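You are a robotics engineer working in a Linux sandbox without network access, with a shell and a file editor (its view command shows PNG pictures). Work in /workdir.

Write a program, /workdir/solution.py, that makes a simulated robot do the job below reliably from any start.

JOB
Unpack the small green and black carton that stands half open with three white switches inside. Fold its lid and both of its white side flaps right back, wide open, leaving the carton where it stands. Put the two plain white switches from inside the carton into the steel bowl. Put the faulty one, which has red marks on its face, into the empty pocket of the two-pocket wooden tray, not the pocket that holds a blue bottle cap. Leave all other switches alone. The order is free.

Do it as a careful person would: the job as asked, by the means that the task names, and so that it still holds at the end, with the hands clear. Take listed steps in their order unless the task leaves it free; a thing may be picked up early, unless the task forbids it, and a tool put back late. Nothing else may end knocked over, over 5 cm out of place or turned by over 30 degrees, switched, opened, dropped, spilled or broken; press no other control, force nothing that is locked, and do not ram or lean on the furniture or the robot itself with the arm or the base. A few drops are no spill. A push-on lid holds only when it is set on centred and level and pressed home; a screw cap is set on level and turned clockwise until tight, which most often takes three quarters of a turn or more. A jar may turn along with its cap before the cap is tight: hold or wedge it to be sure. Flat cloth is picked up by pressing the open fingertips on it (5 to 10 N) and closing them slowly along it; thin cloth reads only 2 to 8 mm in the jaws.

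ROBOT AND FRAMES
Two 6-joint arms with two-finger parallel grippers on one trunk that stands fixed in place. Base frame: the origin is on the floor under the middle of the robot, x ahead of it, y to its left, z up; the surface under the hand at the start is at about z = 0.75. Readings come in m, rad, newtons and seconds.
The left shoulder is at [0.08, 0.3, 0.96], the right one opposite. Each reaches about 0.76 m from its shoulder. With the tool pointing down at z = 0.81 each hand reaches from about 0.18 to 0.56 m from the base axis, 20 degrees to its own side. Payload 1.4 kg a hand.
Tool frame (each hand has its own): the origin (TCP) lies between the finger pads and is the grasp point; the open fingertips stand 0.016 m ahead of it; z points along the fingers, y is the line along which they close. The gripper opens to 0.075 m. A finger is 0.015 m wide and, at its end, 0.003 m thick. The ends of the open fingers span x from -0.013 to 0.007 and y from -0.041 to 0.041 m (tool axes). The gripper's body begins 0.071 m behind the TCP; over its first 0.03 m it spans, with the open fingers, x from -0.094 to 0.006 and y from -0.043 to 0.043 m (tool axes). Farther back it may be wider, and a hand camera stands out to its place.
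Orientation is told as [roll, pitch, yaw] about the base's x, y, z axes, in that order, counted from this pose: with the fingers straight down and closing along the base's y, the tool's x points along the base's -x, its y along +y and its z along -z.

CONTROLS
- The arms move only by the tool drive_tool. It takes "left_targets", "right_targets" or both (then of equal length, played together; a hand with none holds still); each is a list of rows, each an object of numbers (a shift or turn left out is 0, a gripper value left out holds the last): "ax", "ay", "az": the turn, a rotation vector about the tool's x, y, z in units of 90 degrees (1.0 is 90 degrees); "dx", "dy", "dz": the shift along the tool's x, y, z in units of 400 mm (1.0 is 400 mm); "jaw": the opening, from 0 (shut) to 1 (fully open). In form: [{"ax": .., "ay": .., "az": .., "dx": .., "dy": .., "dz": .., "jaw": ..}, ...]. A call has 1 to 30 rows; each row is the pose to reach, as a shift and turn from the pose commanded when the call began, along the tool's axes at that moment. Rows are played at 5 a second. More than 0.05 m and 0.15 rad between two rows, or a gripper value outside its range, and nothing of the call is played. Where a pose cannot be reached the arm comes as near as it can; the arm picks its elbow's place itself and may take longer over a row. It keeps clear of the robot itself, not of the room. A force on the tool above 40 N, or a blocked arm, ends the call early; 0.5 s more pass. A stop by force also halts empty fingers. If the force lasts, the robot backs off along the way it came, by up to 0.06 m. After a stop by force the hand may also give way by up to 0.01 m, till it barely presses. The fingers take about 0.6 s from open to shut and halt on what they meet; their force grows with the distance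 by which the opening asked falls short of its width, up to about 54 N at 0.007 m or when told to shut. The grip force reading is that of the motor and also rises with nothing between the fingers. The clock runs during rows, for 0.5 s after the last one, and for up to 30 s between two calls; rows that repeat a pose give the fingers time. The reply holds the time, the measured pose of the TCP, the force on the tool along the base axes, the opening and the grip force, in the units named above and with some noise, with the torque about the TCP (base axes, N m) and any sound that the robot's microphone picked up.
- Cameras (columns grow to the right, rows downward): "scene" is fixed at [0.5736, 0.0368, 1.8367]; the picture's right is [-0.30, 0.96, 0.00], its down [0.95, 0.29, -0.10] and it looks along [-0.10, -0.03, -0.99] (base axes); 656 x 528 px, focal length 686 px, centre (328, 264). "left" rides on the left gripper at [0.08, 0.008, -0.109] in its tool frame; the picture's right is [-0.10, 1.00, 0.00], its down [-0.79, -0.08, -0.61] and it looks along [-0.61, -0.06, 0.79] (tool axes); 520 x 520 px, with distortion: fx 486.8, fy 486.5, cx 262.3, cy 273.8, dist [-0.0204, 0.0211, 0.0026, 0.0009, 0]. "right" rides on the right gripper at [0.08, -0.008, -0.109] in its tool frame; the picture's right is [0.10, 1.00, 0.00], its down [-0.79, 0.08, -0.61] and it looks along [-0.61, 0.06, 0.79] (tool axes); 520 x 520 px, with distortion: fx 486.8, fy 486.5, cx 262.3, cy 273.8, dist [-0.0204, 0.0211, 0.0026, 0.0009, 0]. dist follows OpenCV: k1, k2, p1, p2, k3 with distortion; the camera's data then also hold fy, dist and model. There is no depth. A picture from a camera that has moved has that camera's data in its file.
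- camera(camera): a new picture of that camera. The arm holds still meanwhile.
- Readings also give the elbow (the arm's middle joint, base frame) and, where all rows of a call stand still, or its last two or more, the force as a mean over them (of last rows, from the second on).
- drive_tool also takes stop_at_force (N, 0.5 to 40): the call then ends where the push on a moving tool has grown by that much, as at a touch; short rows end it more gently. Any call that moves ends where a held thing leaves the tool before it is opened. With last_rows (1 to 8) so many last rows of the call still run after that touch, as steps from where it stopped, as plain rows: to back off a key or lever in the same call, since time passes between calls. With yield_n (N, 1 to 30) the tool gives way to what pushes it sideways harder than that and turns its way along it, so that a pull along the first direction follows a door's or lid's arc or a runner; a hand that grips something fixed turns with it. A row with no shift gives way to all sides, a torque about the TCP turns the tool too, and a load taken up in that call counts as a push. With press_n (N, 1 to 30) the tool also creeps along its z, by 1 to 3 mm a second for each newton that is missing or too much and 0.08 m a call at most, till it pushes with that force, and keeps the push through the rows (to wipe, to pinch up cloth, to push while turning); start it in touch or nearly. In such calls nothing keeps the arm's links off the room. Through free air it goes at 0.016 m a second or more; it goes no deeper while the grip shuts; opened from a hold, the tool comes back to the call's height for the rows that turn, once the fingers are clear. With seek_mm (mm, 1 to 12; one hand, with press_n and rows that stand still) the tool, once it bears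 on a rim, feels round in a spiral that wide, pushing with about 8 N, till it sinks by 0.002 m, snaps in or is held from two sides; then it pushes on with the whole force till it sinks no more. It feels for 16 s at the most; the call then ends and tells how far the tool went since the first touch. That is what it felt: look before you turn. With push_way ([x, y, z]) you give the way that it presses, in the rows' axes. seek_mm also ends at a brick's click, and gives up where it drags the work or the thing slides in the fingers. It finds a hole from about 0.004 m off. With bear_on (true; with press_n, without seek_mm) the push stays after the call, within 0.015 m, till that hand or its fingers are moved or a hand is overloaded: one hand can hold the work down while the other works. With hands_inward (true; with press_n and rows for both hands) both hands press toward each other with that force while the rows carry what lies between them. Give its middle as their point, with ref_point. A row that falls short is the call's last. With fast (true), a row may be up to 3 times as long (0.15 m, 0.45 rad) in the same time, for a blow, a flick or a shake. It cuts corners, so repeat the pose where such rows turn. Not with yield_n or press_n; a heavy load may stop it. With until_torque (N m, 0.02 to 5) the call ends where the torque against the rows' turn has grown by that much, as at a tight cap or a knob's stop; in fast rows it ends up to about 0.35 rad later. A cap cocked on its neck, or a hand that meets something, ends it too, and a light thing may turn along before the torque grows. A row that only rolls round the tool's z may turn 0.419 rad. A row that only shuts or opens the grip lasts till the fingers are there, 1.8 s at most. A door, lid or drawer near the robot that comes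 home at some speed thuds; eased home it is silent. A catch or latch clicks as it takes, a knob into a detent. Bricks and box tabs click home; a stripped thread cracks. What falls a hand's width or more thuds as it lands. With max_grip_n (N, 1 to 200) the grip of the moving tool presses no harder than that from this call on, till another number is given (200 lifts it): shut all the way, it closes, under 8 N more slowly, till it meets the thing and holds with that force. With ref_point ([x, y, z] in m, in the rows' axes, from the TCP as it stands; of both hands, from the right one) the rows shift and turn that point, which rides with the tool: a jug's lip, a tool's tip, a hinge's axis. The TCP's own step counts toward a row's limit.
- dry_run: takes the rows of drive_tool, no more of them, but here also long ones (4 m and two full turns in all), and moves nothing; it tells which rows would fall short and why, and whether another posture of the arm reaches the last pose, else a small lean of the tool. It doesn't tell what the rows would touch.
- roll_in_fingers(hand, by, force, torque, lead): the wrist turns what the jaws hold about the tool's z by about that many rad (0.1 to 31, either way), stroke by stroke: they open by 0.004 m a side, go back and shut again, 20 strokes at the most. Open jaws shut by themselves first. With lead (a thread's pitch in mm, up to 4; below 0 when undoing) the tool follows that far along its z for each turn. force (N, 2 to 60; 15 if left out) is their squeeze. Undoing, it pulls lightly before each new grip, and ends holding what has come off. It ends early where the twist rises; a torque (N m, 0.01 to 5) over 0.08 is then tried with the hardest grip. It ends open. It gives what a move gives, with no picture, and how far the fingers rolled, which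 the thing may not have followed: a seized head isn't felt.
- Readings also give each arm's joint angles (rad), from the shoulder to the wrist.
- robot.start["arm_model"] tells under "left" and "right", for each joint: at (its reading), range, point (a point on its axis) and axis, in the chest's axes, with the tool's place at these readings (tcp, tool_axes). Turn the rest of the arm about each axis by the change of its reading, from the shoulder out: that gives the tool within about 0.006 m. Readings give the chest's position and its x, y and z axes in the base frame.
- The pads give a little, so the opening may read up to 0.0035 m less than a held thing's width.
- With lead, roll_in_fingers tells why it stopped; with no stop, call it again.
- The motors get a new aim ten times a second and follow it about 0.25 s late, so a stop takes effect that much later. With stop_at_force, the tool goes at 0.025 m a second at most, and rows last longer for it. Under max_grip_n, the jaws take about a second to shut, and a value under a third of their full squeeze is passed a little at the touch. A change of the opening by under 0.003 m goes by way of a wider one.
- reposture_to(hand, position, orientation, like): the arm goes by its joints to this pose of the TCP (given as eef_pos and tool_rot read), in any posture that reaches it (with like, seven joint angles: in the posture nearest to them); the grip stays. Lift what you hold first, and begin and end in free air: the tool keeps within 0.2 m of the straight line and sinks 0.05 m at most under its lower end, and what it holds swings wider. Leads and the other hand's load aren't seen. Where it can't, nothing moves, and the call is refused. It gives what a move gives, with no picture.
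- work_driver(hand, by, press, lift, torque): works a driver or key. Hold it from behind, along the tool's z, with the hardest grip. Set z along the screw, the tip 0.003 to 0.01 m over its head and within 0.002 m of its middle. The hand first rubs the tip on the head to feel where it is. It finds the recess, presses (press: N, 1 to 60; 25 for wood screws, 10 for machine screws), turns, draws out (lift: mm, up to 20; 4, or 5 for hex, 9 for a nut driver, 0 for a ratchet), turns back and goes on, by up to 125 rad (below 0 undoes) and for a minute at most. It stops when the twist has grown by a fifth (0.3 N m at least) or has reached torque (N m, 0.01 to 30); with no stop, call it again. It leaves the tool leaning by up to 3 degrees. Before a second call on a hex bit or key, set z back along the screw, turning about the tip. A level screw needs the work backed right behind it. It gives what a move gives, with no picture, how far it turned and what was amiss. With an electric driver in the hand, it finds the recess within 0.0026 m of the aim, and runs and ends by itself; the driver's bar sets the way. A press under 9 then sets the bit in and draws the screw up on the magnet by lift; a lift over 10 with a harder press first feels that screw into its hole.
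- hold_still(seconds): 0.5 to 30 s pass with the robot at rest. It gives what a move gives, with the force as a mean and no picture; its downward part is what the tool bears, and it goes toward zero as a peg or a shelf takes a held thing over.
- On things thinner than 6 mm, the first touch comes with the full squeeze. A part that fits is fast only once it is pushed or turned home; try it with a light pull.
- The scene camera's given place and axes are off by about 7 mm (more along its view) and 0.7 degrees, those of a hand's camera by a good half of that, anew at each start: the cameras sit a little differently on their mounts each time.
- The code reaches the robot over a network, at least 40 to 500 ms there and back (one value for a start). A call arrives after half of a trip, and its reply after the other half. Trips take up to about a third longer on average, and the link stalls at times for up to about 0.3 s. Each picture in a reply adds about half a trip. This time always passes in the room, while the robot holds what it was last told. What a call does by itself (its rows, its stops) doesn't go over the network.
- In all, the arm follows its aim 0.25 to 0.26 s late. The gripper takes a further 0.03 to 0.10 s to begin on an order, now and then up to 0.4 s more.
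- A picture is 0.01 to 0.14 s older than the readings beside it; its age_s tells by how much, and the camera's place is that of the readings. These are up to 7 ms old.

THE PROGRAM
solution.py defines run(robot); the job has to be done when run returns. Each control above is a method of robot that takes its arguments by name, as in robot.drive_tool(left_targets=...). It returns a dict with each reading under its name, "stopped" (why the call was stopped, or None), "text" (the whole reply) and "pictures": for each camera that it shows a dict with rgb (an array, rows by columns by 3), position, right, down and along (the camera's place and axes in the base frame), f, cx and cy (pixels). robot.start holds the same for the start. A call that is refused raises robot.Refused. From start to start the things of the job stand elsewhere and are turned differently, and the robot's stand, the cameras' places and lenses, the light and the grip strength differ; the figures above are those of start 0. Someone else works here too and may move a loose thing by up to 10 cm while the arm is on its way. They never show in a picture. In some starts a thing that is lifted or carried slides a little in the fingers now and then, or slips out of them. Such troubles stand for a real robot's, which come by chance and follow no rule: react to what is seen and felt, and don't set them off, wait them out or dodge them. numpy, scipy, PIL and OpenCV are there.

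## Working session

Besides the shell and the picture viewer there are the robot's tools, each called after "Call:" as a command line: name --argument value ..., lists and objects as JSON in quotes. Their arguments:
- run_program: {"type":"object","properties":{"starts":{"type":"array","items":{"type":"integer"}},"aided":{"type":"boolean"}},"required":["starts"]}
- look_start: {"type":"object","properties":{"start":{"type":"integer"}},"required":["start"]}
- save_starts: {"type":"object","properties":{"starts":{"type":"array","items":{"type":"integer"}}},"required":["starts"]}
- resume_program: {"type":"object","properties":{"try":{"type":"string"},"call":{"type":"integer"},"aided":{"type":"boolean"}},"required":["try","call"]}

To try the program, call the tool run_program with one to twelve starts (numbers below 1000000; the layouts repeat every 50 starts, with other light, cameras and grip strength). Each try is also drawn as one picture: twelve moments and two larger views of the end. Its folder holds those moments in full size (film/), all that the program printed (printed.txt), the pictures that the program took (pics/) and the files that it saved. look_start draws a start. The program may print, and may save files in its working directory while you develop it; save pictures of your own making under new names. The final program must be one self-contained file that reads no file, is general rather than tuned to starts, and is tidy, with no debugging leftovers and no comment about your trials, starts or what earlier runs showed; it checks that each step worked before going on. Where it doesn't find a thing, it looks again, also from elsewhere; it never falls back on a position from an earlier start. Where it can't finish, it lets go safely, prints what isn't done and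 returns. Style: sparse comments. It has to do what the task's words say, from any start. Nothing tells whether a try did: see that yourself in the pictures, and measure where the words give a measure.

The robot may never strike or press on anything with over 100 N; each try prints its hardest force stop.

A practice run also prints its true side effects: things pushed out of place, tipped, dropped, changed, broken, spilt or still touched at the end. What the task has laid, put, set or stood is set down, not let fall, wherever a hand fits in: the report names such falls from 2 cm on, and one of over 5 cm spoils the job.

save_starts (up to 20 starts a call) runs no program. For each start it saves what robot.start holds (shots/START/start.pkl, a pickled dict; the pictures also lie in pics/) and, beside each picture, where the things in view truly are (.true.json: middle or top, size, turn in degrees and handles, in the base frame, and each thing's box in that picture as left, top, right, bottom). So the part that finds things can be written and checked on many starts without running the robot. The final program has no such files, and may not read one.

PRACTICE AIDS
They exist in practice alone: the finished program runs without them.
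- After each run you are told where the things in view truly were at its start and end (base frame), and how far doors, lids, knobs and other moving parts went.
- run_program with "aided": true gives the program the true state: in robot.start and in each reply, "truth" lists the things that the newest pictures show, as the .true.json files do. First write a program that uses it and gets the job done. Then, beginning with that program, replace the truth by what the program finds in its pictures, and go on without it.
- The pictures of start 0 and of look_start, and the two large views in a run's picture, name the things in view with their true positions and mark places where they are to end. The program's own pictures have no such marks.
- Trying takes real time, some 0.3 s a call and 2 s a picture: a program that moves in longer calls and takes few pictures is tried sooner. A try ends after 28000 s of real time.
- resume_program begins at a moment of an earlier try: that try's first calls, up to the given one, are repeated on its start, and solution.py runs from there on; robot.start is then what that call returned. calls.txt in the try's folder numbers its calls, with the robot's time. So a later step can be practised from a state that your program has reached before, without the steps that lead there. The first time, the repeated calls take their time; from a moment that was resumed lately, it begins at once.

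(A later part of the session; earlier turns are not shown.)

```bash
cd /workdir && cat src/a_*.py src/b_*.py src/c_*.py
```

```text
"""Opens the carton wide, then sorts its switches into the steel bowl and the wooden tray."""
import contextlib
import itertools

import cv2
import numpy as np
from scipy.spatial.transform import Rotation

TABLE = 0.75
UP = np.array([0.0, 0.0, 1.0])
DOWN_POSE = np.diag([-1.0, 1.0, -1.0])
JAW = 0.075
rad = np.radians
rng = np.random.default_rng(0)


class Retry(Exception):
    """A step didn't work out; the robot looks again and decides anew."""


def rot(v):
    v = np.asarray(v, float)
    return Rotation.from_rotvec(v.reshape(-1, 3)).as_matrix().reshape(v.shape + (3,))


def rvec(R):
    return Rotation.from_matrix(R).as_rotvec()


def about(axis, angle):
    return rot(np.multiply.outer(angle, np.eye(3)[axis]))


def facing(heading, tilt, roll=0.0):
    return about(2, heading) @ about(1, -tilt) @ DOWN_POSE @ about(2, roll)


def turned(R, v):
    return (R @ np.asarray(v)[..., None])[..., 0]


def square(M):
    u, _, v = np.linalg.svd(np.array(M, float))
    return u @ v


def grid(*axes):
    return np.array(list(itertools.product(*axes)), float).T


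def span(a, b, n):
    return np.linspace(np.array(a, float), np.array(b, float), n)


def apart(a, b):
    return np.hypot(a[0] - b[0], a[1] - b[1])


def frame(s):
    return np.array([s[0], s[1], TABLE]), about(2, s[2])


def world(s, P):
    t, R = frame(s)
    return np.asarray(P) @ R.T + t


def local(s, P):
    t, R = frame(s)
    return (np.asarray(P) - t) @ R


# ---------------------------------------------------------------- shapes

LID, LEFT_FLAP, RIGHT_FLAP = 3, 4, 5
LEAF_NAME = {LID: "lid", LEFT_FLAP: "left flap", RIGHT_FLAP: "right flap"}
LEAF_OPEN = {LID: rad(170), LEFT_FLAP: rad(175), RIGHT_FLAP: rad(175)}
HALF_OPEN = rad([86, 65, 65])
BOWL_WALL = [(0.0, 0.007), (0.039, 0.007), (0.047, 0.021), (0.0585, 0.046)]
CUP_WALL = [(0.03, 0.0), (0.032, 0.075), (0.0, 0.075)]
POCKET = 0.0435
# Half length, half width, bottom and top of a switch's parts.
PLATE, BODY, ROCKER = (0.029, 0.0135, 0.0055, 0.0085), (0.02, 0.011, -0.0085, 0.0055), (0.0125, 0.0075, 0.0085, 0.0115)
# The height of a switch's middle and its bank when it lies face up, face down or on a side.
POSES = [(0.0085, 0.0), (0.0115, np.pi), (0.012, rad(80)), (0.012, rad(-80))]


def line(a, b, bright=(0, 0, 0)):
    """An edge, with the direction in which its brighter side lies (zero if unknown)."""
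    return [np.array([a, b, bright], float)]


def outline(points, bright=0):
    mid = np.mean(points, axis=0)
    return [np.array([points[i - 1], points[i], bright * (mid - points[i])]) for i in range(len(points))]


def rect(hx, hy, z, x=0.0):
    return np.array([(x - hx, -hy, z), (x + hx, -hy, z), (x + hx, hy, z), (x - hx, hy, z)])


def ring(r, z, n=32):
    a = np.arange(n) * 2 * np.pi / n
    return np.c_[r * np.cos(a), r * np.sin(a), np.full(n, z)]


def walls(hx, hy, top, x=0.0, low=0.0):
    lo, hi = rect(hx, hy, low, x), rect(hx, hy, top, x)
    return [np.array([lo[i - 1], lo[i], hi[i], hi[i - 1]]) for i in range(4)]


def placed(t, R, edges, faces=()):
    edges = np.array(edges) @ R.T
    edges[:, :2] += t
    return edges, [f @ R.T + t for f in faces]


def leaf_point(leaf, angle, r, along, inward=0.0):
    """A point of the lid or a flap in the carton's frame, r from its hinge."""
    out = -r * np.cos(angle) - inward * np.sin(angle)
    up = r * np.sin(angle) - inward * np.cos(angle)
    out, up, along = np.broadcast_arrays(out, up, along)
    if leaf == LID:
        return np.stack([0.062 + out, along, 0.066 + up], -1)
    return np.stack([along, (0.099 + out) * (1 if leaf == LEFT_FLAP else -1), 0.063 + up], -1)


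def leaf_faces(leaf, angle):
    if leaf == LID:
        wide, far = np.array([-1, -1, 1, 1]), np.array([0, 1, 1, 0])
        return [leaf_point(leaf, angle, 0.124 * far, 0.0996 * wide, 0.0004 + 0.0008 * far),
                leaf_point(leaf, angle, 0.12, 0.0937 * wide, 0.001 + 0.021 * far)]
    r, along = np.transpose([(-0.0005, -0.06), (0.0688, -0.028), (0.0688, 0.0567), (-0.0005, 0.06)])
    return [leaf_point(leaf, angle, r, along)]


def carton_model(s):
    """s holds x, y, yaw and the angles of the leaves; the lid is hinged towards +x."""
    leaves = [f for leaf in LEAF_NAME for f in leaf_faces(leaf, s[leaf])]
    edges = line((-0.0626, -0.1, 0.0638), (-0.0626, 0.1, 0.0638), (1, 0, 0))
    edges += line((-0.0603, -0.098, 0.0638), (-0.0603, 0.098, 0.0638), (-1, 0, 0))
    edges += line((-0.0626, -0.0238, 0.064), (-0.0626, -0.0159, 0.002), (0, 1, 0))
    edges += outline(rect(0.0625, 0.1, 0.0))
    for corner in rect(0.0625, 0.1, 0.0)[[0, 3]]:
        edges += line(corner, corner + 0.063 * UP)
    for face in leaves:
        edges += outline(face)
    return placed(*frame(s), edges, leaves + walls(0.0615, 0.099, 0.064) + [rect(0.0625, 0.1, 0.003)])


def tray_walls(lower=0.0):
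    return walls(0.0906, 0.0472, 0.0542 - lower) + walls(0, 0.0472, 0.051 - lower, -0.004)[:1]


def tray_model(s):
    """The empty pocket lies towards +x."""
    edges = outline(rect(0.0945, 0.0512, 0.0542), 1)
    for rim, divider in ((0.0542, 0.051), (0.0056, 0.0056)):
        edges += outline(rect(0.0866, 0.0432, rim), -1) + outline(rect(0.004, 0.0432, divider, -0.004), 1)[::2]
    return placed(*frame(s), edges, tray_walls())


def bowl_model(s):
    rim, foot = ring(0.0595, 0.0445, 12), ring(0.045, 0.01, 12)
    wall = [np.array([foot[i - 1], foot[i], rim[i], rim[i - 1]]) for i in range(12)]
    return placed(*frame(s), outline(ring(0.06, 0.046)), wall)


def cup_model(s):
    return placed(*frame(s), outline(ring(0.0315, 0.075, 20)))


def switch_frame(s):
    """s holds x, y, yaw, z, pitch and bank."""
    return np.array([s[0], s[1], s[3]]), about(2, s[2]) @ about(1, s[4]) @ about(0, s[5])


def face_up(s):
    return switch_frame(s)[1][2, 2] > 0.7


def switch_model(s):
    """The outlines of those faces that look upward."""
    p, R = switch_frame(s)
    if R[2, 2] > 0.7:
        return placed(p, R, outline(rect(*PLATE[:2], PLATE[3]), 1) + outline(rect(*ROCKER[:2], ROCKER[3]), 1))
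    plate, body = (walls(x, y, high, low=low) for x, y, low, high in (PLATE, BODY))
    if R[2, 2] < -0.7:
        edges = outline(rect(*PLATE[:3]), 1) + outline(rect(*BODY[:3]), 1)
    else:
        side = 3 if R[2, 1] > 0 else 1
        edges = outline(plate[side], 1) + outline(body[side], 1)[:3]
    return placed(p, R, edges, body + [rect(*PLATE[:2], 0.007)])


def switch_points():
    rims = [rect(*PLATE[:2], 0.007), rect(*BODY[:3]), rect(*ROCKER[:2], ROCKER[3])]
    return np.concatenate([span(rim[i - 1], rim[i], n + 1)[1:] for rim in rims for i, n in enumerate([3, 5, 3, 5])])


def finger_model(width):
    edges = []
    for s in (1, -1):
        back = [(0.0064, s * (width / 2 + t), z) for t, z in ((0.0028, 0.0155), (0.0074, -0.0108), (0.0229, -0.0475))]
        edges += line(back[0], back[1], (0, s, 0)) + line(back[1], back[2], (0, s, 0))
        edges += line((-0.006, s * width / 2, 0.0155), (-0.029, s * width / 2, -0.0195))
    return np.array(edges), []


def finger_section(z):
    """A finger's thickness and the x of its back at z in the tool's frame."""
    return (np.interp(-z, [-0.016, 0.011, 0.048, 0.056], [0.003, 0.0075, 0.023, 0.028]),
            np.interp(-z, [-0.016, 0.02, 0.038, 0.056], [-0.005, -0.029, -0.05, -0.09]))


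def finger_balls(width):
    z = np.linspace(0.016, -0.056, 16)
    thick, back = finger_section(z)
    return np.concatenate([np.c_[x + 0 * z, s * (width / 2 + t + 0 * z), z, 0 * z] for s in (1, -1)
                           for x, t in ((0.007, 0), (0.007, thick), (back, thick / 2), (back / 2, thick))])


def finger_distance(P, width):
    x, y, z = np.moveaxis(P, -1, 0)
    (thick, back), out = finger_section(z), np.abs(y) - width / 2
    return np.maximum.reduce([out - thick, -out, x - 0.007, 0.8 * (back - x), z - 0.016, -0.056 - z])


def body_balls(width):
    """The gripper's body, the wrist and the camera on its rod, as x, y, z, radius in the tool's frame."""
    half = max(width / 2 + 0.02, 0.036)
    balls = [(x, y, z, 0.009) for x in np.linspace(-0.086, -0.002, 6) for y in np.linspace(-half, half, 6)
             for z in (-0.066, -0.082)]
    balls += [(-0.044, 0, z, 0.031) for z in (-0.11, -0.135, -0.16, -0.19)] + [(-0.044, 0, -0.24, 0.045)]
    balls += [(x, 0, -0.122, 0.01) for x in np.linspace(-0.005, 0.07, 7)] + [(0.088, 0, -0.12, 0.024)]
    return np.array(balls)


# ---------------------------------------------------------------- fitting shapes to pictures

def sample(img, uv):
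    uv = np.asarray(uv, np.float32)
    flat = uv.reshape(-1, uv.shape[-2], 2)
    return cv2.remap(img, flat[..., 0], flat[..., 1], cv2.INTER_LINEAR).reshape(uv.shape[:-1] + img.shape[2:])


def edge_strength(gx, gy, nx, ny, signed):
    across = gx * nx + gy * ny
    e = np.maximum(np.where(signed, across, np.abs(across)) - 1.5 * np.abs(gy * nx - gx * ny) - 0.004, 0)
    return (e / (e + 0.04)).astype(np.float32)


def blocked(P, eye, faces):
    """The share of the way from each point to the eye at which the last face is passed; zero if the sight is free."""
    out = np.zeros(len(P))
    d = eye - P
    for q in faces:
        n = np.cross(q[2] - q[0], q[3] - q[1])
        n /= np.linalg.norm(n)
        gap = (q[0] - P) @ n
        t = gap / (d @ n + 1e-12)
        inward = np.cross(n, np.roll(q, -1, 0) - q)
        inside = ((P + d * t[:, None]) @ inward.T > (q * inward).sum(1)).all(1)
        out = np.maximum(out, t * ((t < 1) & (np.abs(gap) > 0.0022) & inside))
    return out


class View:
    def __init__(self, pic):
        self.rgb = np.ascontiguousarray(pic["rgb"])
        self.pose = np.array(pic["position"], float), square(np.array([pic["right"], pic["down"], pic["along"]]).T)
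        self.f = np.array([pic["f"], pic.get("fy", pic["f"])])
        self.c = np.array([pic["cx"], pic["cy"]]) - 0.5
        self.dist = np.array(pic.get("dist", np.zeros(5)), float)
        self.grey = self.rgb.astype(np.float32) @ np.float32([0.3, 0.5, 0.2])
        self.tone = cv2.GaussianBlur(np.log(self.grey + 0.4 * np.median(self.grey) + 8), (0, 0), 0.8)
        self.gx = cv2.Sobel(self.tone, cv2.CV_32F, 1, 0, scale=0.125)
        self.gy = cv2.Sobel(self.tone, cv2.CV_32F, 0, 1, scale=0.125)
        self.free = np.zeros(self.grey.shape, np.float32)
        self.free[3:-3, 3:-3] = 1
        self.maps = {}

    def project(self, P, pose=None):
        p, R = pose or self.pose
        Q = (np.asarray(P) - p) @ R
        z = np.maximum(Q[..., 2], 1e-3)
        x, y = np.clip(Q[..., 0] / z, -4, 4), np.clip(Q[..., 1] / z, -4, 4)
        k1, k2, p1, p2 = self.dist[:4]
        r = np.minimum(x * x + y * y, 1.0)
        g = 1 + k1 * r + k2 * r * r
        u = x * g + 2 * p1 * x * y + p2 * (r + 2 * x * x)
        v = y * g + p1 * (r + 2 * y * y) + 2 * p2 * x * y
        return np.stack([u, v], -1) * self.f + self.c

    def at_height(self, uv, z):
        p, R = self.pose
        ray = R @ np.r_[(np.asarray(uv) - self.c) / self.f, 1]
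        return p + ray * (z - p[2]) / ray[2]

    def pixels_per_metre(self, P):
        return self.f[0] / max((P - self.pose[0]) @ self.pose[1][:, 2], 0.05)

    def beside(self, P, grow):
        """One for the pixels that are more than grow away from the hull of the points, else zero."""
        hull = cv2.convexHull(np.clip(self.project(P), -2000, 2000).astype(np.int32))
        return cv2.polylines(cv2.fillConvexPoly(np.ones_like(self.free), hull, 0), [hull], True, 0, 2 * grow)

    def mask(self, P, grow):
        self.free *= self.beside(P, grow)

    def colours(self, P):
        return sample(self.rgb.astype(np.float32), self.project(P))

    def blobs(self, test, z, least):
        """Middles of the patches whose colour passes the test, largest first; least is an area in square metres."""
        r, g, b = np.moveaxis(cv2.GaussianBlur(self.rgb.astype(np.float32), (0, 0), 1.0), -1, 0)
        n, _, stats, mids = cv2.connectedComponentsWithStats((test(r, g, b) & (self.free > 0)).astype(np.uint8))
        found = [(stats[i, 4], self.at_height(mids[i], z)) for i in range(1, n)]
        return [P for area, P in sorted(found, key=lambda f: -f[0])
                if area > least * self.pixels_per_metre(P) ** 2 and in_workspace(P)]

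    def edge_map(self, k, signed, blur):
        key = (k % (24 if signed else 12), signed, blur)
        if key not in self.maps:
            a = k * np.pi / 12
            e = edge_strength(self.gx, self.gy, np.cos(a), np.sin(a), signed) * self.free
            e = cv2.dilate(e, np.ones((2 * blur - 1,) * 2, np.uint8))
            self.maps[key] = cv2.GaussianBlur(e, (0, 0), 0.8 * blur) - 0.2 * self.free
        return self.maps[key]


def in_workspace(P):
    return 0.2 < P[0] < 0.95 and abs(P[1]) < 0.6


class Marks:
    """Points along those edges of a model that a camera sees."""

    def __init__(self, view, model, pose=None, spacing=6, margin=0, cover=()):
        edges, faces = model
        pose = pose or view.pose
        ends = np.clip(view.project(edges[:, :2], pose), -200, 850)
        count = np.clip(np.linalg.norm(ends[:, 0] - ends[:, 1], axis=1) / spacing, 1, 60).astype(int)
        which = np.repeat(np.arange(len(edges)), count)
        t = np.concatenate([(np.arange(n) + 0.5) / n for n in count])[:, None]
        e = edges[which]
        P = e[:, 0] + (e[:, 1] - e[:, 0]) * t
        uv = view.project(P, pose)
        d = view.project(P + 0.01 * (e[:, 1] - e[:, 0]), pose) - uv
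        n = np.c_[-d[:, 1], d[:, 0]] / (np.linalg.norm(d, axis=1)[:, None] + 1e-9)
        n[((view.project(P + 0.01 * e[:, 2], pose) - uv) * n).sum(1) < 0] *= -1
        keep = (blocked(P, pose[0], [*faces, *cover]) == 0) & ((P - pose[0]) @ pose[1][:, 2] > 0.03)
        if margin:
            keep &= ((uv > -margin) & (uv < np.array(view.free.shape[::-1]) + margin)).all(1)
        else:
            keep &= sample(view.free, uv) > 0.99
        self.which, self.t, self.uv, self.n = which[keep], t[keep], uv[keep], n[keep]
        self.signed, self.share = e[keep, 2].any(1), keep.mean()
        self.hit = np.zeros(keep.sum())

    def points(self, edges):
        e = edges[self.which]
        return e[:, 0] + (e[:, 1] - e[:, 0]) * self.t

    def best_shift(self, view, reach, blur):
        """The shift within reach pixels that lays the marks best on the picture's edges, and its merit."""
        size = 2 * reach + 1
        total = np.zeros((size, size), np.float32)
        h, w = view.free.shape
        bins = np.round(np.arctan2(self.n[:, 1], self.n[:, 0]) * 12 / np.pi).astype(int)
        corners = np.round(self.uv).astype(int) - reach
        for (u, v), k, signed in zip(corners.tolist(), bins.tolist(), self.signed.tolist()):
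            u0, v0, u1, v1 = max(u, 0), max(v, 0), min(u + size, w), min(v + size, h)
            if u1 > u0 and v1 > v0:
                total[v0 - v:v1 - v, u0 - u:u1 - u] += view.edge_map(k, signed, blur)[v0:v1, u0:u1]
        v, u = np.unravel_index(total.argmax(), total.shape)
        return total[v, u] / (len(bins) + 4), np.array([u - reach, v - reach])


class Fit:
    """Fits the parameters x of build(x) -> (model, camera pose) to a picture's edges, from wide to narrow search."""

    def __init__(self, view, build, x, sigma, widths, prior=None, spacing=6, cover=()):
        self.x, sigma = np.array(x, float), np.array(sigma, float)
        prior = self.x.copy() if prior is None else prior
        loose = np.flatnonzero(sigma > 0)
        self.score = 0.0
        for width in widths:
            self.marks = marks = Marks(view, *build(self.x), spacing, cover=cover)
            if len(marks.uv) < 6:
                return
            steps = np.arange(-width, width + 0.01, 0.5)
            uv = marks.uv[:, None] + steps[:, None] * marks.n[:, None]
            e = edge_strength(sample(view.gx, uv), sample(view.gy, uv), *marks.n.T[..., None], marks.signed[:, None])
            e *= sample(view.free, uv) * (e >= np.roll(e, 1, 1)) * (e >= np.roll(e, -1, 1))
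            e[:, [0, -1]] = 0
            best = (e * np.exp(-0.7 * (steps / width) ** 2)).argmax(1)
            weight, gap = e[np.arange(len(e)), best], steps[best]
            J = np.zeros((len(gap), len(loose)))
            for k, i in enumerate(loose):
                model, pose = build(self.x + 1e-4 * np.eye(len(sigma))[i])
                J[:, k] = ((view.project(marks.points(model[0]), pose) - marks.uv) * marks.n).sum(1) * 1e4
            step = np.zeros(len(loose))
            for _ in range(5):
                w = 0.3 * weight / (1 + ((gap - J @ step) / (0.3 * width)) ** 2) / max(1, width / 3) ** 2
                self.information = (J.T * w) @ J
                H = self.information + np.diag(sigma[loose] ** -2)
                step = np.linalg.solve(H, (J.T * w) @ gap + (prior - self.x)[loose] / sigma[loose] ** 2)
            self.x[loose] += step
        marks.hit = (np.abs(gap - J @ step) < min(1.6, 0.5 * width)) * np.minimum(weight / 0.3, 1)
        self.score = marks.hit.mean()


def search(view, model, seeds, reach, sigma, keep=3, cover=(), blur=2):
    """Fits of a model (x, y, ...) from its most promising seeds, each free to shift by reach metres; best first.

    The last sigma is that of the camera's distance, as a share of it.
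    """
    def shifted(s, metres):
        shape = model(s)
        mid = shape[0][:, 0].mean(0)
        marks = Marks(view, shape, spacing=7, margin=30, cover=cover)
        merit, duv = marks.best_shift(view, int(min(metres * view.pixels_per_metre(mid), 120)) + 1, blur)
        s = np.array(s, float)
        s[:2] += (view.at_height(view.project(mid) + duv, mid[2]) - mid)[:2]
        return merit, s

    def fitted(s):
        eye, R = view.pose
        ray = model(s)[0][:, 0].mean(0) - eye
        fit = Fit(view, lambda x: (model(x[:-1]), (eye + x[-1] * ray, R)), np.r_[s, 0], sigma, [5, 4, 3, 2.5, 2],
                  spacing=4, cover=cover)
        fit.x = fit.x[:-1]
        return fit

    rough = sorted((shifted(s, reach) for s in seeds), key=lambda r: -r[0])[:keep]
    return sorted((fitted(shifted(s, 0.01)[1]) for _, s in rough), key=lambda fit: -fit.score)


def around(P, reach, step):
    offsets = np.arange(-round(reach / step), round(reach / step) + 1) * step
    return [(P[0] + dx, P[1] + dy) for dx in offsets for dy in offsets]


def is_green(r, g, b):
    return (g > 1.12 * r) & (g > 1.35 * b) & (g > 50)


def is_blue(r, g, b):
    return (b > 1.35 * r) & (b > 1.2 * g) & (b > 45)


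def scan_leaf(view, s, leaf):
    """The angle at which the leaf's outline fits the picture best; in doubt, the one that it had."""
    def build(x):
        t = np.r_[s[:leaf], x, s[leaf + 1:]]
        edges = [e for f in leaf_faces(leaf, t[leaf]) for e in outline(f)[1:]]
        return (placed(*frame(t), edges)[0], carton_model(t)[1]), view.pose

    def merit(fit):
        return fit.marks.hit.sum() / (len(fit.marks.hit) + 20) + 0.1 * (abs(fit.x[0] - s[leaf]) < rad(5))

    angles = np.arange(LEAF_OPEN[leaf], rad(15), -rad(6))
    return max((Fit(view, build, [a], [0.04], [6, 3, 2.5], spacing=5) for a in angles), key=merit).x[0]


def find_carton(view, last):
    """The first time, most of the carton has to be in sight; its green is that of a wall or of the lid's rim."""
    if last is None:
        seeds = [(*xy, a, *HALF_OPEN) for z in (0.04, 0.16) for P in view.blobs(is_green, TABLE + z, 8e-4)[:2]
                 for xy in around(P, 0.07, 0.07) for a in rad(np.arange(0, 360, 8))]
        seeds = [s for s in seeds if Marks(view, carton_model(s), spacing=20).share > 0.55]
    else:
        seeds = [(*xy, last[2] + a, *last[3:]) for xy in around(last, 0.08, 0.08) for a in rad(np.arange(-35, 36, 7))]
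    fits = search(view, carton_model, seeds, 0.05, SIGMA["carton"], keep=5, blur=3)
    return [fit for fit in fits if last is not None or fit.marks.share > 0.6]


def find_tray(view, _):
    """The tray is the two-pocket frame around a blue cap."""
    seeds = [(P[0] + POCKET * np.cos(a), P[1] + POCKET * np.sin(a), a)
             for P in view.blobs(is_blue, TABLE + 0.02, 2e-4)[:4] for a in rad(np.arange(0, 360, 6))]
    return search(view, tray_model, seeds, 0.03, SIGMA["tray"])


def find_round(view, model):
    seeds = [(*xy, 0) for xy in around((0.58, 0.0), 0.55, 0.11) if in_workspace(xy)]
    return [fit for fit in search(view, model, seeds, 0.06, SIGMA["bowl"], keep=8) if fit.marks.share > 0.5]


def find_bowl(view, _):
    """The steel bowl is the round thing whose wall is evenly grey."""
    def grey(fit):
        wall = view.colours(world(fit.x, ring(0.053, 0.035))) + 1
        even = np.abs(np.log(wall.sum(1) / np.median(wall.sum(1)))) < 0.4
        return (even & (wall.min(1) > 0.7 * wall.max(1))).mean()

    fits = [fit for fit in find_round(view, bowl_model) if grey(fit) > 0.55]
    return sorted(fits, key=lambda fit: -fit.score * fit.marks.share * grey(fit))


def beside_things(view, things):
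    """One for the pixels that are clear of the things, else zero."""
    points = [MODEL[name](s)[0][:, 0] for name, s in things.items()]
    return np.prod([view.beside(np.r_[P, P * [1, 1, 0] + TABLE * UP], 4) for P in points], axis=0)


def find_cups(view, things, earlier):
    """Small round things that stand clear of the known ones."""
    clear = beside_things(view, things)
    fits = [fit for fit in find_round(view, cup_model) if fit.score > 0.7] + earlier
    fits = [fit for fit in fits if sample(clear, view.project(world(fit.x, ring(0.02, 0.075)))).mean() > 0.6]
    return distinct(fits, 0.04)


def find_ground(view, things):
    """The ground's height under points: whatever is brighter than the table, and not known, is some low thing on it."""
    cell, corner = 0.005, np.array([0.1, -0.7, TABLE])
    uv = view.project(corner + cell * grid(range(180), range(280), [0]).T.reshape(180, 280, 3))
    wood = np.median(sample(view.tone, view.project(world(things["carton"], ring(0.19, 0.0, 60)))))
    bright = (sample(view.free * beside_things(view, things) * (view.tone > wood + 0.45), uv) > 0.5).astype(np.uint8)
    bright = cv2.dilate(cv2.erode(bright, np.ones((5, 5), np.uint8)), np.ones((9, 9), np.uint8))

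    def ground(P):
        i = np.clip(((P - corner)[..., :2] / cell + 0.5).astype(int), 0, np.array(bright.shape) - 1)
        return TABLE + 0.022 * bright[i[..., 0], i[..., 1]]
    return ground


def distinct(fits, least):
    kept = []
    for fit in fits:
        if all(apart(fit.x, other.x) > least for other in kept):
            kept.append(fit)
    return kept


def find_switches(view, places, yaws, reach, tumbled, cover):
    """Switches on the ground near the places, best first; only tumbled ones may lie other than flat and face up."""
    near = view.pixels_per_metre(places[0]) > 1000
    sigma = SIGMA["tumbled" if tumbled and near else "switch"]
    fits = []
    for height, bank in POSES if tumbled else POSES[:1]:
        seeds = [(x, y, yaw, z + height, 0, bank) for x, y, z in places for yaw in yaws]
        fits += search(view, switch_model, seeds, reach, sigma, keep=16, cover=cover, blur=2 if near else 1)
    fits = [fit for fit in fits if fit.marks.share > 0.3]
    return distinct(sorted(fits, key=lambda fit: -fit.score * fit.marks.share), 0.022)


def change_map(view, before):
    change = view.tone - before.tone
    return cv2.GaussianBlur(np.abs(change - np.median(change)), (0, 0), 2) * view.free * before.free


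def redness(view, s, cover):
    """How much redder than the plate's middle the places of the crosses look; None if they can't be seen."""
    def red(points):
        p, R = switch_frame(s)
        P = p + np.c_[points, np.full(len(points), PLATE[3])] @ R.T
        seen = (blocked(P, view.pose[0], cover) == 0) & (sample(view.free, view.project(P)) > 0.99)
        c = view.colours(P)[seen] + 1
        return np.log(c[:, 0] / c[:, 1]) if seen.mean() > 0.8 else None
    patch = grid(np.linspace(-0.003, 0.003, 5), np.linspace(-0.003, 0.003, 5)).T
    plain = red(grid(np.linspace(-0.005, 0.005, 5), np.linspace(-0.005, 0.005, 5)).T)
    corners = [red(patch + corner) for corner in grid([-0.0226, 0.0226], [-0.0075, 0.0075]).T]
    corners = [c.mean() for c in corners if c is not None]
    return np.mean(corners) - np.median(plain) if face_up(s) and corners and plain is not None else None


MODEL = {"carton": carton_model, "tray": tray_model, "bowl": bowl_model}
FINDER = {"carton": find_carton, "tray": find_tray, "bowl": find_bowl}
SIGMA = {"carton": [0.02, 0.02, 0.1, 0, 0, 0, 0.012], "tray": [0.02, 0.02, 0.1, 0], "bowl": [0.02, 0.02, 0, 0],
         "switch": [0.01, 0.01, 0.2, 0, 0, 0, 0], "tumbled": [0.01, 0.01, 0.2, 0.004, 0.15, 0.15, 0]}
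```

```bash
cd /workdir && grep -n "SIGMA\|search(" src/*.py; cat src/f_job.py
```

```text
src/c_view.py:176:def search(view, model, seeds, reach, sigma, keep=3, cover=(), blur=2):
src/c_view.py:237:    fits = search(view, carton_model, seeds, 0.05, SIGMA["carton"], keep=5, blur=3)
src/c_view.py:245:    return search(view, tray_model, seeds, 0.03, SIGMA["tray"])
src/c_view.py:250:    return [fit for fit in search(view, model, seeds, 0.06, SIGMA["bowl"], keep=8) if fit.marks.share > 0.5]
src/c_view.py:303:    sigma = SIGMA["tumbled" if tumbled and near else "switch"]
src/c_view.py:307:        fits += search(view, switch_model, seeds, reach, sigma, keep=16, cover=cover, blur=2 if near else 1)
src/c_view.py:334:SIGMA = {"carton": [0.02, 0.02, 0.1, 0, 0, 0, 0.012], "tray": [0.02, 0.02, 0.1, 0], "bowl": [0.02, 0.02, 0, 0],
src/d_arm.py:6:ERROR_SIGMA = np.r_[rad([1.3, 1.3, 1.3, 1.5, 1.5, 3.0]), 0.015, 0.015, 0.002, 0.0015, 0.0015, 0.0015]
src/d_arm.py:63:        self.error, self.doubt = np.zeros(12), np.diag(ERROR_SIGMA ** 2)
src/f_job.py:141:            error[:9], doubt = 0, np.diag(ERROR_SIGMA ** 2)
src/f_job.py:217:            fits = search(view, MODEL[name], [self.things[name]], 0.008, SIGMA[name], cover=self.cover(name))
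src/f_job.py:376:            fit = search(view, switch_model, [s], 0.004, SIGMA["switch"], cover=self.cover())[0]
# ---------------------------------------------------------------- the job

DRIFT = np.r_[rad([0.1, 0.15, 0.15, 0.2, 0.2, 0.25]), 0.0007, 0.0007, 0.0005, 0.0001, 0.0001, 0.0001]
PLAY = {"carton": [0.0015, 0.0015, 0.012, 0.03, 0.03, 0.03], "tray": [0.002, 0.002, 0.015], "bowl": [0.002, 0.002, 0]}
WANTED = {"bowl": 2, "tray": 1}


def best_of(plans, what):
    plans = [plan for plan in plans if plan.safe]
    if not plans:
        raise Retry(f"no safe way to {what}")
    return min(plans, key=lambda plan: plan.cost)


class Job:
    def __init__(self, robot):
        self.robot = robot
        self.left, self.right = self.arms = Arm(robot, "left"), Arm(robot, "right")
        self.hand_for = {"bowl": self.left, "tray": self.right}
        self.things, self.scores, self.cups = {}, {}, []
        self.misses = dict.fromkeys(MODEL, 0)
        self.ground = lambda P: TABLE
        self.loose, self.done = [], {"bowl": [], "tray": []}
        self.attempts, self.mirages, self.verdicts = [], [], []
        self.opened, self.aligned = set(), set()
        self.holds, self.exits = {}, {}
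        self.scene = self.first_scene = None
        self.tumbled, self.hitches = False, 0

    def switches(self):
        return self.loose + self.done["bowl"] + self.done["tray"]

    def missing(self):
        return sum(n - len(self.done[target]) for target, n in WANTED.items())

    def nearest(self, P):
        return min(self.things, key=lambda name: apart(self.things[name], P) - 0.1 * (name == "carton"))

    def middle_of(self, target):
        if target == "table":
            return world(self.things["carton"], (-0.115, 0.05, 0))
        return world(self.things[target], (POCKET * (target == "tray"), 0, 0))

    def lies_in(self, s, target):
        return apart(s, self.middle_of(target)) < 0.045 and s[3] < TABLE + 0.05

    # ------------------------------------------------------------ moving

    def room(self, without=None):
        plates = [plate for s in self.switches() if s is not without for plate in switch_plates(s)]
        if "carton" in self.things:
            s = self.things["carton"]
            leaves = [f for leaf in LEAF_NAME if leaf is not without for f in leaf_faces(leaf, s[leaf])]
            plates += [(world(s, f), 0.001) for f in walls(0.0615, 0.099, 0.064) + leaves]
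        if "tray" in self.things:
            plates += [(world(self.things["tray"], f), 0.004) for f in tray_walls(0.003)]
        rounds = [(cup.x, CUP_WALL) for cup in self.cups]
        if "bowl" in self.things:
            rounds.append((self.things["bowl"], BOWL_WALL))
        return Room(plates, rounds, self.ground)

    def travel(self, arm, q):
        """Goes to q over the lowest level at which the way is clear."""
        room, hold = self.room(), self.holds.get(arm)
        ends = np.array([arm.goal, q])
        heights = arm.pose(ends)[0][:, 2]
        for level in np.arange(heights.min(), 1.1, 0.015):
            vias = [*arm.raised(ends, np.maximum(level - heights, 0)), q]
            p, R = arm.pose(arm.between([arm.goal, *vias], 0.012))
            gap = np.minimum(room.hand_clearance(p, R, arm.width), p[:, 2] - TABLE - 0.05)
            if hold:
                gap = np.minimum(gap, room.clearance(p, R, hold.balls))
            if gap.min() > min(0.018, gap[0], gap[-1]) - 0.002:
                break
        arm.follow(vias, 0.022 if hold else 0.035)

    def park(self, arm, aside=0.0):
        p = np.array([0.27 - aside, arm.side * (0.4 + aside), 1.0])
        q = arm.chain.angles(p, facing(arm.side * (0.35 + 4 * aside), 0.26))
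        if np.abs(arm.goal - q).max() > 0.01:
            self.travel(arm, q)
        if not arm.in_step:
            arm.resume()

    # ------------------------------------------------------------ looking

    def scene_view(self):
        view = View(self.robot.camera(camera="scene")["pictures"]["scene"])
        cube = grid([-1, 1], [-1, 1], [-1, 1]).T
        for arm in self.arms:
            p, R = arm.pose()
            joints = arm.chain.joints(arm.q + arm.error[:6]) + arm.error[6:9]
            for a, b in zip(joints, joints[1:]):
                view.mask(np.r_[a + 0.03 * cube, b + 0.03 * cube], 6)
            balls = body_balls(arm.width)
            view.mask(p + np.r_[finger_balls(arm.width), balls[balls[:, 0] < 0]][:, :3] @ R.T, 12)
            view.mask(p + balls[balls[:, 0] >= 0, :3] @ R.T, 12)
        return view

    def tool_view(self, arm, pic=None):
        """A picture of the hand camera, with the camera's pose in the tool's frame."""
        view = View(pic or self.robot.camera(camera=arm.name)["pictures"][arm.name])
        p, R = arm.reading
        view.pose = R.T @ (view.pose[0] - p), R.T @ view.pose[1]
        return view

    def find_mount(self, arm):
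        """The outline of the fingers tells how the camera sits on the hand."""
        def fitted(view):
            model = finger_model(arm.width)
            shift = Marks(view, model).best_shift(view, 30, 3)[1]
            x = -view.pose[1] @ np.r_[shift / view.pixels_per_metre(np.zeros(3)), 0]
            return Fit(view, lambda x: (model, (view.pose[0] + x, view.pose[1])), x, [0.004] * 3,
                       [12, 10, 8, 6, 4, 3, 3], prior=np.zeros(3), spacing=4)

        fits = [fitted(self.tool_view(arm, self.robot.start["pictures"][arm.name]))]
        arm.follow([arm.raised(arm.goal, 0.1)])
        if fits[0].score < 0.75:
            arm.follow([arm.angles(np.array([0.4, arm.side * 0.4, 1.08]), facing(arm.side * 0.26, 1.2))])
            fits.append(fitted(self.tool_view(arm)))
        best = max(fits, key=lambda fit: fit.score)
        if best.score > 0.5:
            arm.error[9:] = best.x

    def hand_view(self, arm):
        view = self.tool_view(arm)
        view.mount = view.pose
        view.pose = view.mount[0] + arm.error[9:], view.mount[1]
        fingers, body = finger_balls(arm.width)[:, :3], grid([-0.094, 0.008], [-0.07, 0.07], [-0.06, -0.075]).T
        for part in (fingers[fingers[:, 1] >= 0], fingers[fingers[:, 1] <= 0], body):
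            view.mask(part, 10)
        if arm in self.holds:
            view.mask(self.holds[arm].balls[:, :3], 25)
        view.pose = arm.camera(view.mount, arm.error)
        return view

    def align(self, arm, view, name, anew=False):
        """Fits the arm's errors and a thing's place together to a picture of the hand camera."""
        error, doubt = arm.error.copy(), arm.doubt + np.diag(DRIFT ** 2)
        if anew:
            error[:9], doubt = 0, np.diag(ERROR_SIGMA ** 2)
        root, s, sigma = np.linalg.cholesky(doubt), self.things[name], np.array(PLAY[name])
        n, cover = 12 + len(s), self.cover(name)

        def build(z):
            return MODEL[name](s + sigma * z[12:]), arm.camera(view.mount, error + root @ z[:12])

        def centre(z):
            return view.project(world(s + sigma * z[12:], 0.05 * UP), arm.camera(view.mount, error + root @ z[:12]))

        def shifted(z, reach):
            merit, duv = Marks(view, *build(z), spacing=10, margin=30, cover=cover).best_shift(view, reach, 3)
            J = np.array([centre(z + 0.01 * d) - centre(z) for d in np.eye(n)]).T * 100
            return merit, z + np.linalg.pinv(J) @ duv

        if not anew and len(Marks(view, *build(np.zeros(n)), cover=cover).uv) < 35:
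            return
        seeds = np.r_[np.zeros((1, n)), rng.normal(size=(40 if anew else 6, n))]
        rough = sorted((shifted(z, 120 if anew else 30) for z in seeds), key=lambda r: -r[0])[:3 if anew else 2]
        loose = np.r_[np.ones(12), sigma > 0]
        fit = max((Fit(view, build, shifted(z, 15)[1], loose, [12, 9, 6, 4, 3, 2.5], np.zeros(n), cover=cover)
                   for _, z in rough), key=lambda f: f.score)
        self.note("align", arm, view, name, fit, s + sigma * fit.x[12:])
        # A miss is followed by a new search of the scene, so a poorer match will do after it.
        least = max(0.53 - 0.06 * self.misses[name], 0.35)
        if fit.score < least or fit.marks.hit.sum() < 17 or np.linalg.norm(fit.x) > 7:
            self.aligned.discard(arm)
            self.misses[name] += 1
            raise Retry(f"the {arm.name} hand doesn't see the {name} where it was")
        posterior = np.linalg.inv(fit.information + np.eye(len(fit.information)))[:12, :12]
        arm.error, arm.doubt = error + root @ fit.x[:12], root @ posterior @ root.T
        self.shift(name, s + sigma * fit.x[12:])
        view.pose = arm.camera(view.mount, arm.error)
        self.aligned.add(arm)

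    def shift(self, name, s):
        """Gives a thing its new place; the switches that were seen with it follow."""
        old = self.things.get(name, s)
        for switch in self.switches():
            if self.nearest(switch) == name:
                switch[:3] = *world(s, local(old, frame(switch)[0]))[:2], switch[2] + s[2] - old[2]
        self.things[name] = s

    def note(self, *what):
        pass

    def look_at(self, arm, P, distance):
        """Brings the hand camera over P, and makes sure of the arm's errors by the thing nearest to it."""
        self.park(self.left if arm is self.right else self.right)
        name = self.nearest(P) if "carton" in self.things else None
        if name and arm not in self.aligned and (name != "carton" or distance < 0.3):
            self.look_at(arm, world(self.things["carton"], 0.06 * UP), 0.3)
        lowest = TABLE + (0.12 if arm in self.aligned else 0.24)
        plan = plan_view(arm, self.room(), self.holds.get(arm), P, distance, lowest)
        self.travel(arm, best_of([plan], "take a look").q)
        view = self.hand_view(arm)
        if name:
            self.align(arm, view, name, arm not in self.aligned)
        return view

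    def views(self):
        """Pictures from ever more places: of the scene with the arms out of the way, then from the hands."""
        for aside in (0.0, 0.08):
            for arm in self.arms:
                self.park(arm, aside)
            self.scene = self.scene_view()
            yield self.scene
        for arm in self.arms:
            for x, y in ((0.58, 0.0), (0.45, 0.0), (0.45, 0.28), (0.62, 0.25)):
                with contextlib.suppress(Retry):
                    yield self.look_at(arm, np.array([x, arm.side * y, TABLE]), 0.36)

    def track(self, view, name):
        """Whether the thing is seen, at its last place or another."""
        fits, least = [], 0.3 if name == "carton" else 0.42
        if name in self.things:
            fits = search(view, MODEL[name], [self.things[name]], 0.008, SIGMA[name], cover=self.cover(name))
        if not fits or self.misses[name] or fits[0].score < 0.75 * self.scores[name]:
            others = [s for other, s in self.things.items() if other != name]
            found = [fit for fit in FINDER[name](view, self.things.get(name))
                     if fit.score > least and all(apart(fit.x, s) > 0.1 for s in others)]
            fits = sorted(fits + found[:1], key=lambda fit: -fit.score)
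        self.note("track", view, name, fits)
        if not fits or fits[0].score < least or fits[0].marks.share < 0.25:
            return False
        self.shift(name, fits[0].x)
        self.scores[name] = fits[0].score
        return True

    def survey(self):
        unseen = list(MODEL)
        for view in self.views():
            unseen = [name for name in unseen if not self.track(view, name)]
            if not unseen:
                break
        else:
            raise Retry("can't see the " + " or the ".join(unseen))
        self.cups = find_cups(self.scene, self.things, self.cups)
        self.note("cups", [np.r_[c.x[:2], c.score] for c in self.cups])
        self.ground = find_ground(self.scene, self.things)

    def cover(self, but=None):
        return [f for name, s in self.things.items() if name != but for f in MODEL[name](s)[1]]

    def spot_switches(self, view, places, reach, trust):
        """Lists the loose switches at the places, or on a leaf before them. A doubtful match counts by trust(pose)."""
        def merit(fit):
            match = fit.score * fit.marks.share
            if any(apart(fit.x, s) < 0.02 for s in self.done["bowl"] + self.done["tray"]):
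                return 0
            if face_up(fit.x) and match > 0.8:
                return match
            return match * trust(fit.x) * all(apart(fit.x, s) > 0.015 for s in self.mirages)

        c, eye, places = self.things["carton"], view.pose[0], np.array(places)
        leaves = [world(c, leaf_faces(leaf, c[leaf])[0]) for leaf in LEAF_NAME]
        places += blocked(places, eye, leaves)[:, None] * (eye - places)
        fits = find_switches(view, places, c[2] + rad(np.arange(0, 180, 15)), reach, self.tumbled, self.cover())
        self.note("switches", view, sorted(fits, key=merit, reverse=True))
        self.loose = [fit.x for fit in sorted(fits, key=merit, reverse=True) if merit(fit) > 0.4][:self.missing()]

    def locate_switches(self):
        """Looks in the usual places, then wherever the scene has changed, then from elsewhere."""
        def changed(s):
            p, R = switch_frame(s)
            return min(sample(change, view.project(p + span(-R[:, 0], R[:, 0], 7) * 0.02)).mean() / 0.15, 1)

        self.first_scene, self.tumbled = self.first_scene or self.scene, False
        floor = grid([-0.025, 0, 0.025], np.linspace(-0.075, 0.075, 7), [0.002]).T
        usual = [*world(self.things["carton"], floor), self.middle_of("table")]
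        self.spot_switches(self.scene, usual, 0.014, lambda s: 0)
        if len(self.loose) == self.missing():
            return self.scene
        self.tumbled = True
        for view in self.views():
            if view is self.scene:
                change = change_map(view, self.first_scene)
                places = [view.at_height(uv, TABLE) for uv in 12 * np.argwhere(change[::12, ::12].T > 0.1)]
                places = usual + list(filter(in_workspace, places))
                self.spot_switches(view, places, 0.014, lambda s: max(changed(s), 0.6 * face_up(s)))
            else:
                places = [(*xy, TABLE) for xy in around(view.at_height(view.c, TABLE), 0.18, 0.06)]
                self.spot_switches(view, places, 0.03, lambda s: 0.75)
            if self.loose:
                return view
        raise Retry("can't see a switch")

    def recognise(self, arm, s, tumbled):
        """Takes a close look and corrects a switch's pose, unless it is hidden from there; None if it is gone."""
        centre = switch_frame(s)[0]
        view = self.look_at(arm, centre, 0.24)
        if Marks(view, switch_model(s), cover=self.cover()).share < 0.4:
            return view
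        ground = centre - POSES[0][0] * UP
        for freely in [True] if tumbled else [False, True]:
            fits = find_switches(view, [ground], s[2] + rad([-15, 0, 15]), 0.015, freely, self.cover())
            fits = [fit for fit in fits if fit.score > 0.45 and apart(fit.x, s) < 0.025]
            if fits and fits[0].score > 0.65:
                break
        self.note("close", view, fits, s, fits and redness(view, fits[0].x, self.cover()))
        if not fits:
            return None
        s[:] = fits[0].x
        return view

    # ------------------------------------------------------------ the carton

    def check_leaves(self, arm):
        """Measures the lid and the flap on this arm's side."""
        view = self.look_at(arm, world(self.things["carton"], (0.03, arm.side * 0.04, 0.06)), 0.3)
        leaves = (LID, LEFT_FLAP if arm is self.left else RIGHT_FLAP)
        for leaf in leaves:
            self.things["carton"][leaf] = scan_leaf(view, self.things["carton"], leaf)
        self.align(arm, view, "carton")
        self.opened -= set(leaves)
        self.opened |= {leaf for leaf in leaves if self.things["carton"][leaf] > LEAF_OPEN[leaf] - rad(4)}

    def open_leaf(self, leaf):
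        def plan(arms, beyond, earlier=None):
            room, carton = self.room(without=leaf), self.things["carton"]
            plans = [plan_push(arm, room, carton, leaf, beyond, earlier) for arm in arms]
            return best_of(plans, "open the " + LEAF_NAME[leaf])

        arm = self.left if leaf == LEFT_FLAP else self.right
        if leaf == LID and leaf not in self.opened:
            arm = plan(self.arms, 0).arm
        self.check_leaves(arm)
        for beyond in (0.002, 0.004, 0.006):
            if leaf in self.opened:
                break
            push = plan([arm], beyond)
            arm.opening = 0.0
            self.travel(arm, arm.raised(push.q[0], 0.06))
            self.align(arm, self.hand_view(arm), "carton")
            q = plan([arm], beyond, push).q
            arm.follow([*arm.raised(q[0], [0.06, 0.03]), *q], 0.012)
            arm.settle(0.007)
            self.note("pushed", arm, leaf)
            self.things["carton"][leaf] = LEAF_OPEN[leaf]
            arm.follow([arm.raised(arm.goal, 0.04)], 0.02)
            arm.opening = JAW
            self.check_leaves(arm)
        return leaf in self.opened

    def open_carton(self):
        for leaf in (LEFT_FLAP, RIGHT_FLAP, LID):
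            self.persist(3, self.open_leaf, leaf)

    # ------------------------------------------------------------ the switches

    def descend(self, arm, plan, stages, look):
        """Goes down a plan's way in stages; before each, look checks a new picture and refines the plan."""
        self.travel(arm, plan.way[-1])
        for stage in stages:
            plan = look(self.hand_view(arm), plan)
            self.exits[arm] = plan.way
            arm.follow(plan.way[stage], 0.011)
        return plan

    def leave(self, arm):
        """Goes back up the way by which the hand came."""
        way = self.exits.pop(arm)
        here = np.argmin(np.linalg.norm(arm.pose(way)[0] - arm.pose()[0], axis=1))
        arm.follow(way[here:][::-2][::-1], 0.012)

    def grasps(self, arm, s, tilt):
        level = np.abs(switch_frame(s)[1][2, :2]) < 0.6
        return [plan_grasp(arm, self.room(without=s), s, axis, tilt) for axis in np.flatnonzero(level)]

    def tries_at(self, s):
        return sum(apart(s, earlier) < 0.012 for earlier in self.attempts)

    def pick(self, arm, s, faulty, tilt):
        def look(view, plan):
            self.align(arm, view, self.nearest(s))
            fit = search(view, switch_model, [s], 0.004, SIGMA["switch"], cover=self.cover())[0]
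            self.note("close", view, [fit], s, 0)
            in_sight = len(Marks(view, switch_model(s), cover=self.cover()).uv) > 25
            if in_sight and self.tries_at(s) < 2 and (fit.score < 0.3 or apart(fit.x, s) > 0.004):
                raise Retry("the switch has moved")
            return best_of([plan_grasp(arm, self.room(without=s), s, plan.axis, tilt, plan)], "grasp the switch")

        self.attempts.append(s.copy())
        view = self.recognise(arm, s, self.tumbled)
        if not view:
            self.mirages.append(s.copy())
            raise Retry("the switch isn't where it was")
        red = redness(view, s, self.cover())
        if red is not None and (red > 0.1) != faulty:
            self.verdicts.append((s.copy(), -1 if faulty else 1))
            raise Retry("this is the other kind of switch")
        grasp = best_of(self.grasps(arm, s, tilt), "grasp the switch")
        arm.opening = grasp.width
        grasp = self.descend(arm, grasp, ([12, 9], [5], [2, 0]), look)
        arm.settle(0.009)
        self.note("at switch", arm, grasp)
        if arm.miss()[2] < -grasp.slack:
            raise Retry("something is under the fingers")
        arm.jaws(0.0)
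        if not 2 * BODY[grasp.axis] - 0.005 < arm.width < 2 * PLATE[grasp.axis] + 0.004:
            arm.jaws(grasp.width)
            raise Retry("the fingers missed the switch")
        self.holds[arm] = Hold(s, grasp, *arm.pose(), arm.width, faulty)
        self.loose = [other for other in self.loose if other is not s]
        self.leave(arm)

    def plan_for(self, arm, target, earlier=None):
        middle, hold = self.middle_of(target), self.holds[arm]

        def ground(P):
            if target == "bowl":
                r = np.linalg.norm((P - middle)[..., :2], axis=-1)
                return TABLE + np.interp(r, *np.transpose(BOWL_WALL), right=0.1)
            return np.full(P.shape[:-1], TABLE + 0.005 * (target == "tray"))

        spare = 0.019 if target == "bowl" and not self.done["bowl"] and hold.grasp.axis == 1 else 0.0
        return plan_place(arm, self.room(), hold, middle, 0.028 if target == "bowl" else 0.01, ground, spare, earlier)

    def check_hold(self, arm):
        if not self.holds[arm].fits(arm.width):
            raise Retry("the switch has left the fingers")

    def let_go(self, arm):
        arm.jaws(self.holds.pop(arm).width + 2 * RELEASE_OPENING)
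        self.leave(arm)
        arm.opening = JAW

    def put(self, arm):
        """Sets the held switch down where it belongs or, if this hand can't, on the table for another grasp."""
        def look(view, plan):
            self.check_hold(arm)
            self.align(arm, view, self.nearest(self.middle_of(target)))
            return best_of([self.plan_for(arm, target, plan)], "put the switch down")

        hold, place = self.holds[arm], None
        target = "tray" if hold.faulty else "bowl"
        self.check_hold(arm)
        if arm is self.hand_for[target] and hold.hitches < 2:
            self.look_at(arm, self.middle_of(target) + 0.04 * UP, 0.26)
            place = self.plan_for(arm, target)
        if not (place and place.safe):
            target, place = "table", best_of([self.plan_for(arm, "table")], "put the switch down")
        place = self.descend(arm, place, ([12, 8], [4, 0]), look)
        self.check_hold(arm)
        self.align(arm, self.hand_view(arm), self.nearest(self.middle_of(target)))
        self.note("at place", arm, place)
        short = -arm.miss()[2]
        if short > 0.006:
            hold.hitches += 1
            self.hitches += 1
            if place.fall + short > min(0.015 + 0.005 * self.hitches, 0.04):
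                raise Retry(f"something is in the way at the {target}")
            arm.follow([place.way[min(round(short / HEIGHTS[1]), 8)]], 0.01)
        self.loose.append(place.lie)
        self.let_go(arm)
        if target != "table":
            if not (self.recognise(arm, place.lie, True) and self.lies_in(place.lie, target)):
                raise Retry(f"can't see the switch in the {target}")
            self.done[target].append(self.loose.pop())

    def next_switch(self):
        """The faulty switch goes first, so that all later ones are plain, however they lie; an awkward one waits."""
        def hint(s):
            verdicts = [verdict for seen, verdict in self.verdicts if apart(seen, s) < 0.015]
            red = verdicts[-1] if verdicts else redness(view, s, self.cover())
            return 0.03 if red is None else red

        view = self.locate_switches()
        self.note("red", [hint(s) for s in self.loose])
        reddest = max(self.loose, key=hint)
        fewest = min(self.tries_at(s) // 2 for s in self.loose)
        due = [s for s in self.loose if self.tries_at(s) // 2 == fewest]
        suspect = hint(reddest) >= 0.03 or len(self.loose) == self.missing()
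        faulty = suspect and not self.done["tray"] and any(s is reddest for s in due)
        target = "tray" if faulty else "bowl"
        arm = self.hand_for[target]
        tilt = np.clip(easy_tilt(arm, self.things[target]), rad(27), rad(48))
        plans = [(plan, s) for s in ([reddest] if faulty else due) for plan in self.grasps(arm, s, tilt)]
        plan, s = min(plans, key=lambda pair: pair[0].cost)
        if plan.cost > 15 or plan.gap < 0.004:
            if self.lies_in(s, target):
                self.loose = [other for other in self.loose if other is not s]
                return self.done[target].append(s)
            other = self.left if arm is self.right else self.right
            if not self.lies_in(s, "table") and any(grasp.cost < plan.cost for grasp in self.grasps(other, s, rad(35))):
                arm, tilt = other, rad(35)
        self.pick(arm, s, faulty, tilt)

    def unpack(self):
        if self.missing() and not self.holds:
            self.next_switch()
        for arm in list(self.holds):
            self.put(arm)
        return not self.missing()

    def put_back(self):
        for arm, hold in list(self.holds.items()):
            self.travel(arm, hold.grasp.way[-1])
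            self.exits[arm] = hold.grasp.way
            arm.follow(hold.grasp.way[::-4], 0.011)
            self.let_go(arm)
        return True

    # ------------------------------------------------------------ the whole

    def recover(self):
        for arm in self.arms:
            if arm in self.holds and not self.holds[arm].fits(arm.width):
                del self.holds[arm]
            if arm in self.exits:
                self.leave(arm)
            if arm not in self.holds:
                arm.opening = JAW

    def persist(self, tries, step, *args, survey=True):
        """Repeats a step, each time after a new look at the scene, till it tells that it is done."""
        for _ in range(tries):
            try:
                self.recover()
                if survey:
                    self.survey()
                if step(*args):
                    return
            except Retry as trouble:
                print("Looking again:", trouble)

    def withdraw(self):
        self.put_back()
        for arm in self.arms:
            self.park(arm)
        return True

    def report(self):
        undone = [f"the {name} isn't wide open" for leaf, name in LEAF_NAME.items() if leaf not in self.opened]
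        undone += [f"the {target} holds {len(done)} of {WANTED[target]} switches"
                   for target, done in self.done.items() if len(done) < WANTED[target]]
        print("Not done: " + "; ".join(undone) if undone else "Done.")

    def run(self):
        for arm in self.arms:
            with contextlib.suppress(Retry):
                self.find_mount(arm)
        self.open_carton()
        self.persist(20, self.unpack)
        self.persist(3, self.withdraw, survey=False)
        # The leaves are measured once more, and pushed back if they have come up meanwhile.
        self.open_carton()
        self.persist(3, self.withdraw, survey=False)
        self.report()


def run(robot):
    Job(robot).run()
```

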